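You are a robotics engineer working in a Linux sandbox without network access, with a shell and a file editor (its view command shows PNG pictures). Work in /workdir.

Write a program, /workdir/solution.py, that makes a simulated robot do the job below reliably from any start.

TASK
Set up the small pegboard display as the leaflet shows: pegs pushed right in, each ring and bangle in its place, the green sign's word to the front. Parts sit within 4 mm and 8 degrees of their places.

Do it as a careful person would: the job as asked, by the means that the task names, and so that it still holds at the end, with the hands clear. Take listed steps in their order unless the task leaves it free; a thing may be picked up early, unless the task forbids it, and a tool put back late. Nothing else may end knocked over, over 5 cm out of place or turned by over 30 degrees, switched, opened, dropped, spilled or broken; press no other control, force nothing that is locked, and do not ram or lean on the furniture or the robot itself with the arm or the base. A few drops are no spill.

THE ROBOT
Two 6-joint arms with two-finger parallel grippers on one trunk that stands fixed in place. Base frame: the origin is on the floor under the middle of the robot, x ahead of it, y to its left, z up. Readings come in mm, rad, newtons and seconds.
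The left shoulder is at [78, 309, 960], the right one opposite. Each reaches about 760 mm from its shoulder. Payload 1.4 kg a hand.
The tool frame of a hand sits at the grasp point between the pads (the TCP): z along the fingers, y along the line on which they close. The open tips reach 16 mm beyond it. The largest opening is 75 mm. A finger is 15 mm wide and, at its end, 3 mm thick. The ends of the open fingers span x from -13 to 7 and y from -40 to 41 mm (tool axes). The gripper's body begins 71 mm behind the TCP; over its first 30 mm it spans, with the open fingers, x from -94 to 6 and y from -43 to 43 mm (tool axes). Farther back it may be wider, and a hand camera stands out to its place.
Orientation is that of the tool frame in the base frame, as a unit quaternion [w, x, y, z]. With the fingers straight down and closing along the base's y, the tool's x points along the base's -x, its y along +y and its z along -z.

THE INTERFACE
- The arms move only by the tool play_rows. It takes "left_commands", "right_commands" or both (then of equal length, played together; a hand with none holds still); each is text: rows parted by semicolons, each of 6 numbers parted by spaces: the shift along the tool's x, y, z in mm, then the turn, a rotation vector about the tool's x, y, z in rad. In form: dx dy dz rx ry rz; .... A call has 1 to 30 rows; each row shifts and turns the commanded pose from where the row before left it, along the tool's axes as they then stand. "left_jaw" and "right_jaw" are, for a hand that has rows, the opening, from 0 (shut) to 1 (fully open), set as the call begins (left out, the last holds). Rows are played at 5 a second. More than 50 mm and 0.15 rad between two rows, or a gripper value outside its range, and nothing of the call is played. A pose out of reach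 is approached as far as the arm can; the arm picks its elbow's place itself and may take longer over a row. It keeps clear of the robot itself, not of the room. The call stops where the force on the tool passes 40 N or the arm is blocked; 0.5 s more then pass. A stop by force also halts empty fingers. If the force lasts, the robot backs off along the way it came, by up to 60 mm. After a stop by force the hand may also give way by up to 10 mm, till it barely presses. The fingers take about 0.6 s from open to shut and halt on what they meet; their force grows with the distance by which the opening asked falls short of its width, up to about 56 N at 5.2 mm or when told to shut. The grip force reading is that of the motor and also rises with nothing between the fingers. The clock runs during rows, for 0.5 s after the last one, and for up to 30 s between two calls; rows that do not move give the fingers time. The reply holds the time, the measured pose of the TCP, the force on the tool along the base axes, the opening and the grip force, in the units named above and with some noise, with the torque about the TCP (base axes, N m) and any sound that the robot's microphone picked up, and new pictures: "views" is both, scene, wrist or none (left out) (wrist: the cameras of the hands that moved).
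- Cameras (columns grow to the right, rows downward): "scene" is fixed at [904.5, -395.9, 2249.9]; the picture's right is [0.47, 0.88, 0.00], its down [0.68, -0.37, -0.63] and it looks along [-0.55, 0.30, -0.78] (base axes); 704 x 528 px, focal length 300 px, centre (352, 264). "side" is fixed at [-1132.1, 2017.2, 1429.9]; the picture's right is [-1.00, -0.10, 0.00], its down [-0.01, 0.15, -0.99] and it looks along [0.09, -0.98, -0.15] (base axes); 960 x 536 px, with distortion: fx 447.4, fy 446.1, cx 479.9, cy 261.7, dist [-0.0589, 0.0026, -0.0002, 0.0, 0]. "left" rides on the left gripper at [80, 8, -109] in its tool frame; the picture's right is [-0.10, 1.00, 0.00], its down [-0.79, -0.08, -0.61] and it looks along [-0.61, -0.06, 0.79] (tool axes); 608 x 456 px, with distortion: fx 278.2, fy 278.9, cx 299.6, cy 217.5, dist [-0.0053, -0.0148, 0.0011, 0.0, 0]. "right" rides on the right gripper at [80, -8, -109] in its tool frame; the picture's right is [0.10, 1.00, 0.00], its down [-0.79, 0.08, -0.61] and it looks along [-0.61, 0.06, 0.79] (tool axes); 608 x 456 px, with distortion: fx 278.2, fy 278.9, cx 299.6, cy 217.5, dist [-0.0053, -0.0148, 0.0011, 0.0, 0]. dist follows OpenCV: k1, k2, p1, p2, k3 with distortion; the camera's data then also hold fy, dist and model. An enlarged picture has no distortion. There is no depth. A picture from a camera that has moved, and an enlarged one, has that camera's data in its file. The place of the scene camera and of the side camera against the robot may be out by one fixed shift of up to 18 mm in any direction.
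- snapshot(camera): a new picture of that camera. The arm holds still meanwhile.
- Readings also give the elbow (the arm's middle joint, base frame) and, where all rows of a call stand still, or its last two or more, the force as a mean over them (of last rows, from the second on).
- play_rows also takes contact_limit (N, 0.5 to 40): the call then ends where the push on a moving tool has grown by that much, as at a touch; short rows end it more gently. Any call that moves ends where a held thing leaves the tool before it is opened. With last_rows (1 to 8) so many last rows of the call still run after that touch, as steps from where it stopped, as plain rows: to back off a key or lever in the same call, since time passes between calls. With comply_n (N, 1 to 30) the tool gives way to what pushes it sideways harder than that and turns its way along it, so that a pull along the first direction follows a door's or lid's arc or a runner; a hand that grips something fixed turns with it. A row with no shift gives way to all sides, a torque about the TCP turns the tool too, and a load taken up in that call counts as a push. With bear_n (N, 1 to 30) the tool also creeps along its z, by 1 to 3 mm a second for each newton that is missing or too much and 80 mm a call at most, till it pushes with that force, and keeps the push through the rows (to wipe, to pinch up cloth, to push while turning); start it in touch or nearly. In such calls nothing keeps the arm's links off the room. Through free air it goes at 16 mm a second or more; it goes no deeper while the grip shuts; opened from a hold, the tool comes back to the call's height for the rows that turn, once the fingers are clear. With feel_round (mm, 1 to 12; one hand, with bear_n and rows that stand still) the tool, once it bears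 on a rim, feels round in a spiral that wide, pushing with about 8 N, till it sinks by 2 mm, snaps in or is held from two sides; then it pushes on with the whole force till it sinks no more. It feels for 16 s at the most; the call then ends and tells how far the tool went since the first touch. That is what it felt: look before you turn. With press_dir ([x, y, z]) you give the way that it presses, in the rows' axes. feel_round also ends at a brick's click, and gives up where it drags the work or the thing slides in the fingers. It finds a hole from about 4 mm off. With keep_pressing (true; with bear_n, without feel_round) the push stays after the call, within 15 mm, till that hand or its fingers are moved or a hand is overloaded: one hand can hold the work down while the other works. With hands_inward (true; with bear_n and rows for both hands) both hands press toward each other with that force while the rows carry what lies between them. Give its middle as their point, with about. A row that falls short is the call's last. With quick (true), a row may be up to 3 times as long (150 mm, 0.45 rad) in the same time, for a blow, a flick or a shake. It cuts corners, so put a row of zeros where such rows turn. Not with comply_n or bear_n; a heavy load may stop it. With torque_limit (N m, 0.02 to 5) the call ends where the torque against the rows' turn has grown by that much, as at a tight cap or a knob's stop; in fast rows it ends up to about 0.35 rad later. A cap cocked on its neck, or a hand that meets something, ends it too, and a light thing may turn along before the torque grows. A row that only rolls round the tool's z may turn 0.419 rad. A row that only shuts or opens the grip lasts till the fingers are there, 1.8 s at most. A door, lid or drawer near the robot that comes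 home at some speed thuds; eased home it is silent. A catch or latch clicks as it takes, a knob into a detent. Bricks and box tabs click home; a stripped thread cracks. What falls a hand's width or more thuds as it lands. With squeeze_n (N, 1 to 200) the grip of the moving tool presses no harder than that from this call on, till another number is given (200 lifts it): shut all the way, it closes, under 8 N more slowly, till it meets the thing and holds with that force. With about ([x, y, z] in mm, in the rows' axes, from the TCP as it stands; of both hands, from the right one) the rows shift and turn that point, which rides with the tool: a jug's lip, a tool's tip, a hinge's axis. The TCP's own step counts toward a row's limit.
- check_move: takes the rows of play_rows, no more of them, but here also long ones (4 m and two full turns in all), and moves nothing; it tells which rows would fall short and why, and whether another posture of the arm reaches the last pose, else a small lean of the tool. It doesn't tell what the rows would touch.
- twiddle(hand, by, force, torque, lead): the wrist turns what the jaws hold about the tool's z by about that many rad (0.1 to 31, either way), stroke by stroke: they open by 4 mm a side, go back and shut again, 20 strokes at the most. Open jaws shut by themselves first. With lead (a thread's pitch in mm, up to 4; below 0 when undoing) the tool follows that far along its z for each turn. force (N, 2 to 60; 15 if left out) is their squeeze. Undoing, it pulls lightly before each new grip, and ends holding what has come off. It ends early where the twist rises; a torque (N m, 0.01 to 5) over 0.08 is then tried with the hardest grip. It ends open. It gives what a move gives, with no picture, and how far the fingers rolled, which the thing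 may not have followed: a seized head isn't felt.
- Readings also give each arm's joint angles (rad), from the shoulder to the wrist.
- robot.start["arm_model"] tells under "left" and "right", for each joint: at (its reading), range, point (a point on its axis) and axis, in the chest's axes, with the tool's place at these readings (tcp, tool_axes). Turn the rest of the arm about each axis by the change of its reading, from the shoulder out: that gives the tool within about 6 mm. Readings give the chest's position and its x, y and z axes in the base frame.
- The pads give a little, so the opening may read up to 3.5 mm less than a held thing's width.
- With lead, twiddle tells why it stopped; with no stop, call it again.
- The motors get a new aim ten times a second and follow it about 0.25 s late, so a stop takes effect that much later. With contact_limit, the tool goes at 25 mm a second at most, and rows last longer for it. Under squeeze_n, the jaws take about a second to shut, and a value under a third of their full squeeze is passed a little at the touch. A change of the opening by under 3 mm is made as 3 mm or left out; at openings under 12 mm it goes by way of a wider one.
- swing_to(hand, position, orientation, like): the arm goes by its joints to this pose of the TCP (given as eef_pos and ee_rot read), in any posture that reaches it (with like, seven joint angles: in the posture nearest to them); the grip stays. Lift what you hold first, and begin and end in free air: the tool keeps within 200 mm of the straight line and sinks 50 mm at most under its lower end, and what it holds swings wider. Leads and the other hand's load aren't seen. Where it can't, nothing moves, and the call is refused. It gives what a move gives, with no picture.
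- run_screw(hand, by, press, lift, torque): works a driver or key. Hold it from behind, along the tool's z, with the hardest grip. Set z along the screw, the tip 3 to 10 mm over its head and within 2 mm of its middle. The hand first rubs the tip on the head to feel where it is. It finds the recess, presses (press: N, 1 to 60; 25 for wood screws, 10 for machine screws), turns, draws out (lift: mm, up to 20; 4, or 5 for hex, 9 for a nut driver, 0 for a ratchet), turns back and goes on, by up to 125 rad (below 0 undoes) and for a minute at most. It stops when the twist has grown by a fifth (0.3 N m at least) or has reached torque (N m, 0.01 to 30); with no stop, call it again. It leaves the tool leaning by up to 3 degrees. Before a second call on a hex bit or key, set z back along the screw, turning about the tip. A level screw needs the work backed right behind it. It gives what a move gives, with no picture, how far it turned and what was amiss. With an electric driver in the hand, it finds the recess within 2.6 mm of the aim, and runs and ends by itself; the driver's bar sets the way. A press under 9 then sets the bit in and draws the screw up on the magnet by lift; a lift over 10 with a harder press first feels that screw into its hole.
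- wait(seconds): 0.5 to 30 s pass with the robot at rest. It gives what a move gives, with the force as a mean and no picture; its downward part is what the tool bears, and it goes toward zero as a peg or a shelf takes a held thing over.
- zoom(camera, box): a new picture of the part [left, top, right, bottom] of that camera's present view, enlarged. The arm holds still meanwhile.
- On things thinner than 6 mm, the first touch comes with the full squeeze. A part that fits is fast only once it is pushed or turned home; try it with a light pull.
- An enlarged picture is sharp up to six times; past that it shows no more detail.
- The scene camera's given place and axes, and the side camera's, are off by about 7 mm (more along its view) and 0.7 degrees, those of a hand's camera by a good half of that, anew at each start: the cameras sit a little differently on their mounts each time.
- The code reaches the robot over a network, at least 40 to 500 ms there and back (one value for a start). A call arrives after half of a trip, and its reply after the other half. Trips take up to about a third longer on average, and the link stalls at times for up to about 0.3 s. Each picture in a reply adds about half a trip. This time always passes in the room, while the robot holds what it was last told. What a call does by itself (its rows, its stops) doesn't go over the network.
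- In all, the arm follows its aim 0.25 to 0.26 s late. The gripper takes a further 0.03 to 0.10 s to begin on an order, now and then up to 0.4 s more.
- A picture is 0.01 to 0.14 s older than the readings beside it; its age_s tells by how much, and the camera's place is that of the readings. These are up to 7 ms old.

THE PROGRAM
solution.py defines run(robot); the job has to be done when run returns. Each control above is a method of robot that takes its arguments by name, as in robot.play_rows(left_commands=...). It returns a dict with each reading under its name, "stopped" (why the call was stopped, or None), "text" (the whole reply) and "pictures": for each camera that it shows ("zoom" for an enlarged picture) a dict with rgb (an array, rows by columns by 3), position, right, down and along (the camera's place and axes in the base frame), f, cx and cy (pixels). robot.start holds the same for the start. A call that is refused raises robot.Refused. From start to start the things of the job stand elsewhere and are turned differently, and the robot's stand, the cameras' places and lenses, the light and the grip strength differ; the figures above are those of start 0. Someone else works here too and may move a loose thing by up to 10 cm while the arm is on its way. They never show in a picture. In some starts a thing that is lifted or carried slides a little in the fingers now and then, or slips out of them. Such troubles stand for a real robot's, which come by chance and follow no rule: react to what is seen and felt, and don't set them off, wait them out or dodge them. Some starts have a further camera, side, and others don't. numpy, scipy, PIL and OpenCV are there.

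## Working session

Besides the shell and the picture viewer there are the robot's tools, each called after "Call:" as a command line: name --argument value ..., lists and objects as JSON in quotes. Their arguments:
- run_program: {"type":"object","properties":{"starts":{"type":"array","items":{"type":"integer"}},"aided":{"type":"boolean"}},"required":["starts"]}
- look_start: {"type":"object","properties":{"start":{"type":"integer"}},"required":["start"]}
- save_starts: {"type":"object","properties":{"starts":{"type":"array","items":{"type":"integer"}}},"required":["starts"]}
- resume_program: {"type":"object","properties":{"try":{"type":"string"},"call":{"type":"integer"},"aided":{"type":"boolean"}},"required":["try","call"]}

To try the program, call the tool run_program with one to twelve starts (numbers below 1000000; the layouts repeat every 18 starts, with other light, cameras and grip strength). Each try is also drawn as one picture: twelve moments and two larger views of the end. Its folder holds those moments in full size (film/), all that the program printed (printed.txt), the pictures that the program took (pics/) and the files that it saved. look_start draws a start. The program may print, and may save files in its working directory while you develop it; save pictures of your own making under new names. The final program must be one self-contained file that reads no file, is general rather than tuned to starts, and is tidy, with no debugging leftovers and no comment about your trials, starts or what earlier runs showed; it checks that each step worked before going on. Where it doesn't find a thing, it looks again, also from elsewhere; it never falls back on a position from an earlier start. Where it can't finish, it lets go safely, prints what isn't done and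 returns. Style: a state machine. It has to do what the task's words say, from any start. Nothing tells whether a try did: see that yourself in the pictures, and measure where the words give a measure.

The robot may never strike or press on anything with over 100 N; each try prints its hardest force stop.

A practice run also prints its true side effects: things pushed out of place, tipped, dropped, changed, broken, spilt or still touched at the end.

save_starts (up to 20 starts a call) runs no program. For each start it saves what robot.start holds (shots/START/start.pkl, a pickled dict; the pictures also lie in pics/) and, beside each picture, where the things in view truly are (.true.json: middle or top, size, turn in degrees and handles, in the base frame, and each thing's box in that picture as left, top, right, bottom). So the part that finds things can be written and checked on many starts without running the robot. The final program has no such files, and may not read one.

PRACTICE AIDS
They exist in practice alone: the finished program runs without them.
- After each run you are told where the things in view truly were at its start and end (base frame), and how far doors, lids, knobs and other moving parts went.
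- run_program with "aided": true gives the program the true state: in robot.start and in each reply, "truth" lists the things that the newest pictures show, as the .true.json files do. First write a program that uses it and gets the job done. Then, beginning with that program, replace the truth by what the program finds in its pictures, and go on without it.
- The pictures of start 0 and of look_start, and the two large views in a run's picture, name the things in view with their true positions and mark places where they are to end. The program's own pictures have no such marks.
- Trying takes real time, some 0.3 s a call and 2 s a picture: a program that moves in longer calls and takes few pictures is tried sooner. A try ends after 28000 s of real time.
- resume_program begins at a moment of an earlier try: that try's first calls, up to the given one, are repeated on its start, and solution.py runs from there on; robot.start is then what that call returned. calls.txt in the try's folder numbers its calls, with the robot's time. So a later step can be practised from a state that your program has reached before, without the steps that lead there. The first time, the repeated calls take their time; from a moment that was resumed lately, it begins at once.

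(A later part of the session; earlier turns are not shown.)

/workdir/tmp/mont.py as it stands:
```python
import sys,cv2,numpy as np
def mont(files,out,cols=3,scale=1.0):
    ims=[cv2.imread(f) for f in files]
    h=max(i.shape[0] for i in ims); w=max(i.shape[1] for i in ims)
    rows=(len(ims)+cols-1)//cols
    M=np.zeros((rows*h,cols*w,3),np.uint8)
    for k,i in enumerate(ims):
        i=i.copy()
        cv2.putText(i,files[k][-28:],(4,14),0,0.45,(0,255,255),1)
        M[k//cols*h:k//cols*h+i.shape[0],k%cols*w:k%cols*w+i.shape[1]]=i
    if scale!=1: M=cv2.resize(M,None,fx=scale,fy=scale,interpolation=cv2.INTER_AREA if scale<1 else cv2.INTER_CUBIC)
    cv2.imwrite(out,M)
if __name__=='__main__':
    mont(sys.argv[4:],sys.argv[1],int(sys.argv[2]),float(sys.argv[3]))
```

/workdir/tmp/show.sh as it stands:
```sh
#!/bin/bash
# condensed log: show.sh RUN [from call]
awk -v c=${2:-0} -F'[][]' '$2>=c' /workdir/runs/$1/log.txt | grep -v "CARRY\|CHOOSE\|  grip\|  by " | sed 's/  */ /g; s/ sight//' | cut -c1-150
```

```bash
cd /workdir; bash tmp/show.sh 057_start11 | cut -c1-120; cat tmp/dryA.txt | tail -n +11
```

```text
[776] PLACE cone 14s
[780] board sup 1.00 n 30 d [ 1. -0.9 0.1] [-0.1 0.5 0.1] err [ 0.9 -1.6 -0.6]
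[780] shelf sup 0.89 n 110 d [-1.2 -0.2 0.4] [ 0.8 -2.4 -0. ] err [ 0.2 -0.7 0.2]
[780] cone held sup 0.82 n 45 d [ 1.5 -0.3 1.9] [-0.3 2.3 -0.2] err [ 2.7 0.8 -2.1]
[783] board sup 0.92 n 49 d [ 0.2 -0.1 -0.1] [ 0.3 -0.3 0.1] err [ 1. -1.7 -0.7]
[783] shelf sup 0.80 n 83 d [ 0.1 -0.3 0.4] [-0.3 0.8 -0. ] err [ 0.7 -1. 0.5]
[783] cone held FAILED sup 0.00 n 0 d [0. 0. 0.] [0. 0. 0.] err [ 2.8 -0. -2.6]
[783] cone held FAILED sup 0.00 n 0 d [0. 0. 0.] [0. 0. 0.] err [ 2.8 -0. -2.6]
[789] settle 0.51 in 5
[794] CHECK cone 41s
[796] board sup 1.00 n 46 d [-1. -1.4 -0. ] [ 0.1 0.1 -0.3] err [ 0.1 -3.1 -0.7]
[796] shelf sup 0.88 n 108 d [ 0.1 0.2 -0.5] [-0.1 -0.1 0.2] err [-0.2 -1.9 0.1]
[796] cone FAILED sup 0.00 n 0 d [0. 0. 0.] [0. 0. 0.] err [ 1.8 -0.2 -0.4]
[796] cone FAILED sup 0.00 n 0 d [0. 0. 0.] [0. 0. 0.] err [ 1.8 -0.2 -0.4]
[799] board sup 0.91 n 98 d [1. 2.1 0.5] [-0.4 0.1 0.1] err [ 1. -0.9 -0.2]
[799] shelf sup 0.88 n 122 d [ 0.6 -0. -0.5] [ 0.5 -0.7 -0.3] err [ 1.2 -0.2 -0. ]
[799] cone sup 0.88 n 178 d [-0.6 -2. 0.4] [-10.2 -2.4 -0.1] err [ 2.3 -0.5 -0.2]
[799] TROUBLE the cone is off by 2.1 mm and 10 degrees ['check']
[799] misfit 2.1 mm 10.4 deg [-0.97 -1.83 0.42]
[799] RECOVER cone 47s
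[799] PICK cone 47s
[803] cone sup 1.00 n 32 d [-1. -1. -0.1] [-0.4 -0.4 0. ] err [ 1.3 -1.6 -0.2]
[806] cone sup 0.92 n 39 d [-0.5 0.5 0. ] [-0.2 -0.1 -0. ] err [ 0.7 -1.1 -0.2]
[809] settle 0.27 in 2
[814] cone held sup 0.95 n 87 d [-0.4 0.1 0.6] [-0.9 0.7 -0.8] err [ 0.3 -1.8 -1.7]
[814] PLACE cone 63s
[817] board sup 1.00 n 34 d [-0.5 -1.1 0. ] [-0. -0. -0.1] err [ 0.5 -2. -0.2]
[817] shelf sup 0.91 n 120 d [-0.6 0.7 -0.3] [ 0. -0.1 0.2] err [ 0.1 -0.5 -0.4]
[817] cone held sup 0.91 n 88 d [0. 0.2 0.1] [-0. 0.2 -0.1] err [ 0.5 -0.9 -1.3]
[820] board sup 1.00 n 38 d [ 0. -0.1 0. ] [-0. -0.1 0. ] err [ 0.6 -2.1 -0.2]
[820] shelf sup 0.82 n 73 d [ 0.1 -0.4 0.5] [-0.1 0.4 0.1] err [ 0.3 -1. 0.1]
[820] cone held FAILED sup 0.00 n 0 d [0. 0. 0.] [0. 0. 0.] err [ 0.5 -1.3 -1.5]
[820] cone held FAILED sup 0.00 n 0 d [0. 0. 0.] [0. 0. 0.] err [ 0.5 -1.3 -1.5]
[832] settle 0.49 in 11
[837] CHECK cone 85s
[839] board sup 1.00 n 38 d [-0.3 -1.1 0. ] [ 0. 0. -0.1] err [ 0.3 -3.2 -0.2]
[839] shelf sup 0.92 n 129 d [-0.1 0. -0.5] [ 0.1 0.6 -0. ] err [-0. -2. -0.3]
[839] cone FAILED sup 0.00 n 0 d [0. 0. 0.] [0. 0. 0.] err [ 1.1 -2.4 0. ]
[839] cone FAILED sup 0.00 n 0 d [0. 0. 0.] [0. 0. 0.] err [ 1.1 -2.4 0. ]
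[842] board sup 0.99 n 93 d [-0.8 0.1 -0.9] [ 0.4 -0. -0.1] err [-0.5 -3.1 -1.1]
[842] shelf sup 0.92 n 187 d [0. 0. 0.5] [ 0.1 -0.5 0.2] err [-0.7 -1.4 -0.5]
[842] cone sup 0.82 n 169 d [-0.9 -0.2 -0.3] [-1.8 -0.5 0. ] err [-0.7 -2.3 -0.8]
[842] misfit 1.0 mm 1.9 deg [-0.96 0.03 -0.27]
[842] PICK orange 92s
[848] orange sup 0.85 n 111 d [0.9 0.8 0.9] [-0.1 -0. 0.2] err [0.5 0.2 1.4]
[851] orange sup 0.83 n 46 d [ 0.4 0.1 -0.3] [ 0.1 -0. -0.3] err [0.8 0.3 1.1]
[853] settle 1.19 in 1
[858] orange held sup 0.68 n 107 d [-1.9 1.5 -3.3] [ 2.2 -0.1 -0.7] err [0.3 0.8 1.8]
[858] PLACE orange 110s
[861] board sup 0.91 n 109 d [ 0.7 3.5 -0.1] [-0.2 0.1 0. ] err [ 0.1 0.4 -1.1]
[861] orange held sup 0.71 n 154 d [ 0.2 0.3 -0.4] [0.8 0.4 0. ] err [-0.7 0.3 -1. ]
[864] board sup 0.90 n 41 d [ 0.2 0.1 -0.1] [ 0. -0. 0.1] err [ 0.4 0.5 -1.3]
[864] orange held sup 0.63 n 127 d [-0.1 0. -0.1] [ 0. -0.5 -0. ] err [-1. -0.2 -1.8]
[870] settle 0.70 in 5
[875] CHECK orange 132s
[877] board sup 0.91 n 66 d [0.1 0.8 0. ] [ 0. -0.1 0.2] err [ 0.5 1.3 -1.2]
[877] orange sup 0.64 n 191 d [ 0.8 1.9 -1.8] [ 0.7 -4.1 -2.9] err [-1.6 0.6 -0.5]
[877] misfit 2.8 mm 5.1 deg [ 1.16 1.73 -1.83]
[877] PICK teal 133s
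[881] teal sup 0.78 n 182 d [-0.1 0.8 -1.1] [ 0.3 -0.1 -0.4] err [-0.3 0.4 -1.1]
[884] teal sup 0.82 n 159 d [ 0.1 -0.4 2.9] [ 0.1 -0. -0.1] err [-0.2 -0.1 1.9]
[887] settle 0.50 in 2
[892] teal held sup 0.80 n 123 d [ 0.3 1.8 -4.8] [3.4 0.6 0.3] err [-0. -0.5 2.9]
[892] PLACE teal 152s
[895] board sup 0.97 n 116 d [ 0.4 -0.6 -0.3] [-0. 0. 0.1] err [ 0.9 0.7 -1.5]
[895] teal held sup 0.59 n 160 d [-1.2 -0.2 1.2] [ 0.5 -0. -0.1] err [ 0.4 0.2 -0.7]
[898] board sup 0.91 n 116 d [ 0.1 0.1 -0.2] [ 0. 0. -0.] err [ 0.9 0.8 -1.8]
[898] teal held sup 0.61 n 138 d [-0.2 -0.2 0.5] [-0.1 -0.9 -0. ] err [ 1.5 1.1 -0.1]
[902] settle 0.62 in 3
[907] CHECK teal 170s
[909] board sup 0.97 n 134 d [-0.9 0.9 0.1] [-0. -0. 0.1] err [ 0. 1.6 -1.6]
[909] teal sup 0.75 n 200 d [-0.3 -2.4 -1.7] [ 0.8 -3.1 -1.5] err [-2. 1.2 -1.1]
[909] misfit 2.9 mm 3.6 deg [-0.85 -2.23 -1.67]
[909] PICK pink 171s
[914] pink sup 0.96 n 241 d [-1.1 1.1 1.2] [ 0.3 -0.1 -0. ] err [-1.6 0.9 1.4]
[917] pink sup 0.87 n 214 d [-0.7 0.4 0.3] [ 0.3 0.1 -0.2] err [-2.3 1.3 1.7]
[921] settle 0.98 in 3
[926] pink held sup 0.83 n 167 d [ 3.5 0.1 -4.1] [-5.4 -0. 0.2] err [-0.6 1.4 1.3]
[926] PLACE pink 189s
[929] board sup 0.95 n 56 d [ 0.4 -2.5 0.4] [-0.1 -0. -0.4] err [ 0.5 -0.9 -1.2]
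[929] pink held sup 0.75 n 167 d [ 0.1 -0.1 -0. ] [-0.1 0.1 -0. ] err [-1.8 0.9 -1.4]
[932] board sup 1.00 n 31 d [-0.1 0.2 -0.5] [-0. -0.1 -0. ] err [ 0.3 -0.7 -1.7]
[932] pink held sup 0.69 n 132 d [-0. -0. -0.1] [ 0.1 -0.1 -0. ] err [-2.2 0.6 -1.6]
[936] settle 0.57 in 4
[938] board sup 0.97 n 30 d [-0.6 0.1 -0. ] [-0.1 0.3 0.1] err [-0.2 -0.6 -1.7]
[938] pink held sup 0.71 n 133 d [ 0.1 -0.1 -0.1] [-0.2 0. 0. ] err [-1.2 1.1 -2.5]
[942] settle 0.58 in 3
[947] CHECK pink 210s
[949] board sup 0.98 n 44 d [-0.8 -1.8 0.6] [ 0. -0.3 -0.4] err [-1. -2.4 -1.1]
[949] pink sup 0.72 n 186 d [-0.1 1.6 -2.3] [ 0.6 -2.6 0.7] err [-3.9 -0.7 -1.1]
[949] misfit 2.8 mm 2.7 deg [ 0.17 1.59 -2.28]
[949] PICK purple 212s
[953] purple sup 0.90 n 222 d [-2.2 1.7 1. ] [ 0.5 0.2 -0.2] err [-2.2 1.1 0.7]
[956] purple sup 0.73 n 220 d [-0.2 0.2 0. ] [ 0.1 0.1 -0. ] err [-2.5 1.3 0.8]
[961] settle 0.46 in 4
[966] purple held sup 0.61 n 148 d [-1.6 -0.6 -3.4] [-5.7 0.1 4.9] err [ 0.3 0.3 -0.6]
[966] PLACE purple 227s
[969] board sup 0.93 n 43 d [2.2 1.9 0.1] [0. 0.2 0.3] err [ 1.1 -0.5 -1. ]
[969] purple held sup 0.71 n 154 d [ 0.6 0.7 -1.2] [-1.1 -0. 0.6] err [-0.8 0.8 1. ]
[972] board sup 0.70 n 30 d [-0.3 -0.4 0.3] [-0. 0.5 0.2] err [ 0.9 -0.9 -0.7]
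[972] purple held sup 0.59 n 115 d [-0.6 -0.5 1.3] [ 0.8 0.1 -0.3] err [ 0.6 0.6 -0.7]
[975] settle 0.70 in 2
[980] CHECK purple 242s
[982] board sup 0.73 n 44 d [-1.7 -0.6 0.5] [ 0.1 -0.5 -0. ] err [-0.8 -1.5 -0.2]
[982] purple sup 0.66 n 154 d [ 1.6 0.3 -1.5] [ 0.6 -2.8 -1.1] err [-0.5 -2. 0.6]
[982] misfit 2.2 mm 3.0 deg [ 1.67 -0.03 -1.5 ]
[982] PICK sign 244s
[987] sign sup 1.00 n 117 d [-0.6 -0.3 -0.2] [ 0.1 -0.1 -0.3] 
[990] sign sup 0.60 n 122 d [ 0.6 -0. -0.1] [-0. -0.2 -0.1] err [ 0.6 -0.6 -0.2]
[995] settle 0.66 in 4
[1000] sign held sup 0.71 n 79 d [ 0.1 0.2 -0.1] [0.3 0. 0.6] err [ 0.8 -1.1 -0.3]
[1000] PLACE sign 260s
[1004] board sup 0.97 n 62 d [ 0.5 2.3 -0.4] [ 0.2 -0.6 0.2] err [-0.4 0.8 -0.6]
[1004] sign held sup 0.85 n 276 d [-0.1 1.7 -3.5] [-3.9 0.1 2.3] err [2.1 1.6 2. ]
[1007] board sup 0.75 n 55 d [ 1.6 -0.1 -0.1] [-0. -0.1 -0.1] err [ 1.2 0.7 -0.7]
[1007] sign held sup 0.80 n 290 d [-1.1 0.8 0. ] [-1.5 -0.1 1.4] err [4.1 2.6 1.8]
[1009] board sup 0.84 n 95 d [ 4.9 1.2 -0.4] [ 0.3 -1.5 -0.2] err [ 6.1 2. -1.1]
[1009] sign held sup 0.71 n 78 d [ 1.4 -0.9 3.3] [ 4.3 -0. -4.6] err [ 3.9 0.4 -0.8]
[1012] settle 0.60 in 2
[1025] CHECK sign 296s
[1027] board FAILED sup 1.00 n 20 d [-0.6 0.5 0.7] [0. 0.4 0.1] err [ 5.4 2.5 -0.4]
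[1027] sign sup 0.72 n 153 d [-0.5 1.6 -0.4] [-0.2 1.4 0. ] err [ 2. 1.2 -0.1]
[1027] misfit 1.7 mm 1.4 deg [-0.14 1.64 -0.38]
L5 slide[524.0, 10.0, 16.0] | board:l2 | peg:r3 > | peg:r2 > | peg:r4 > | peg:l4 > | peg:l3 > | peg:r4 > | shelf:l10 > | ring:r3 | cone:r6 rest[328, 170] | cone:l2 | ring:r5 | cone:r7 rest[342, 184] | cone:l1 | orange:r2 | teal:r6 | pink:r0 | purple:r0 | sign:l4 [495, 170] 59s
```

```bash
cd /workdir; python3 tmp/mont.py tmp/m.jpg 4 0.7 runs/057_start11/s0{799,858,864,877,966,982}.jpg runs/057_start11/s10{00,04,07,09,27}.jpg; ls runs/057_start11/film | tail -3
```

```text
09_1753s.png
10_1753s.png
11_1767s.png
```

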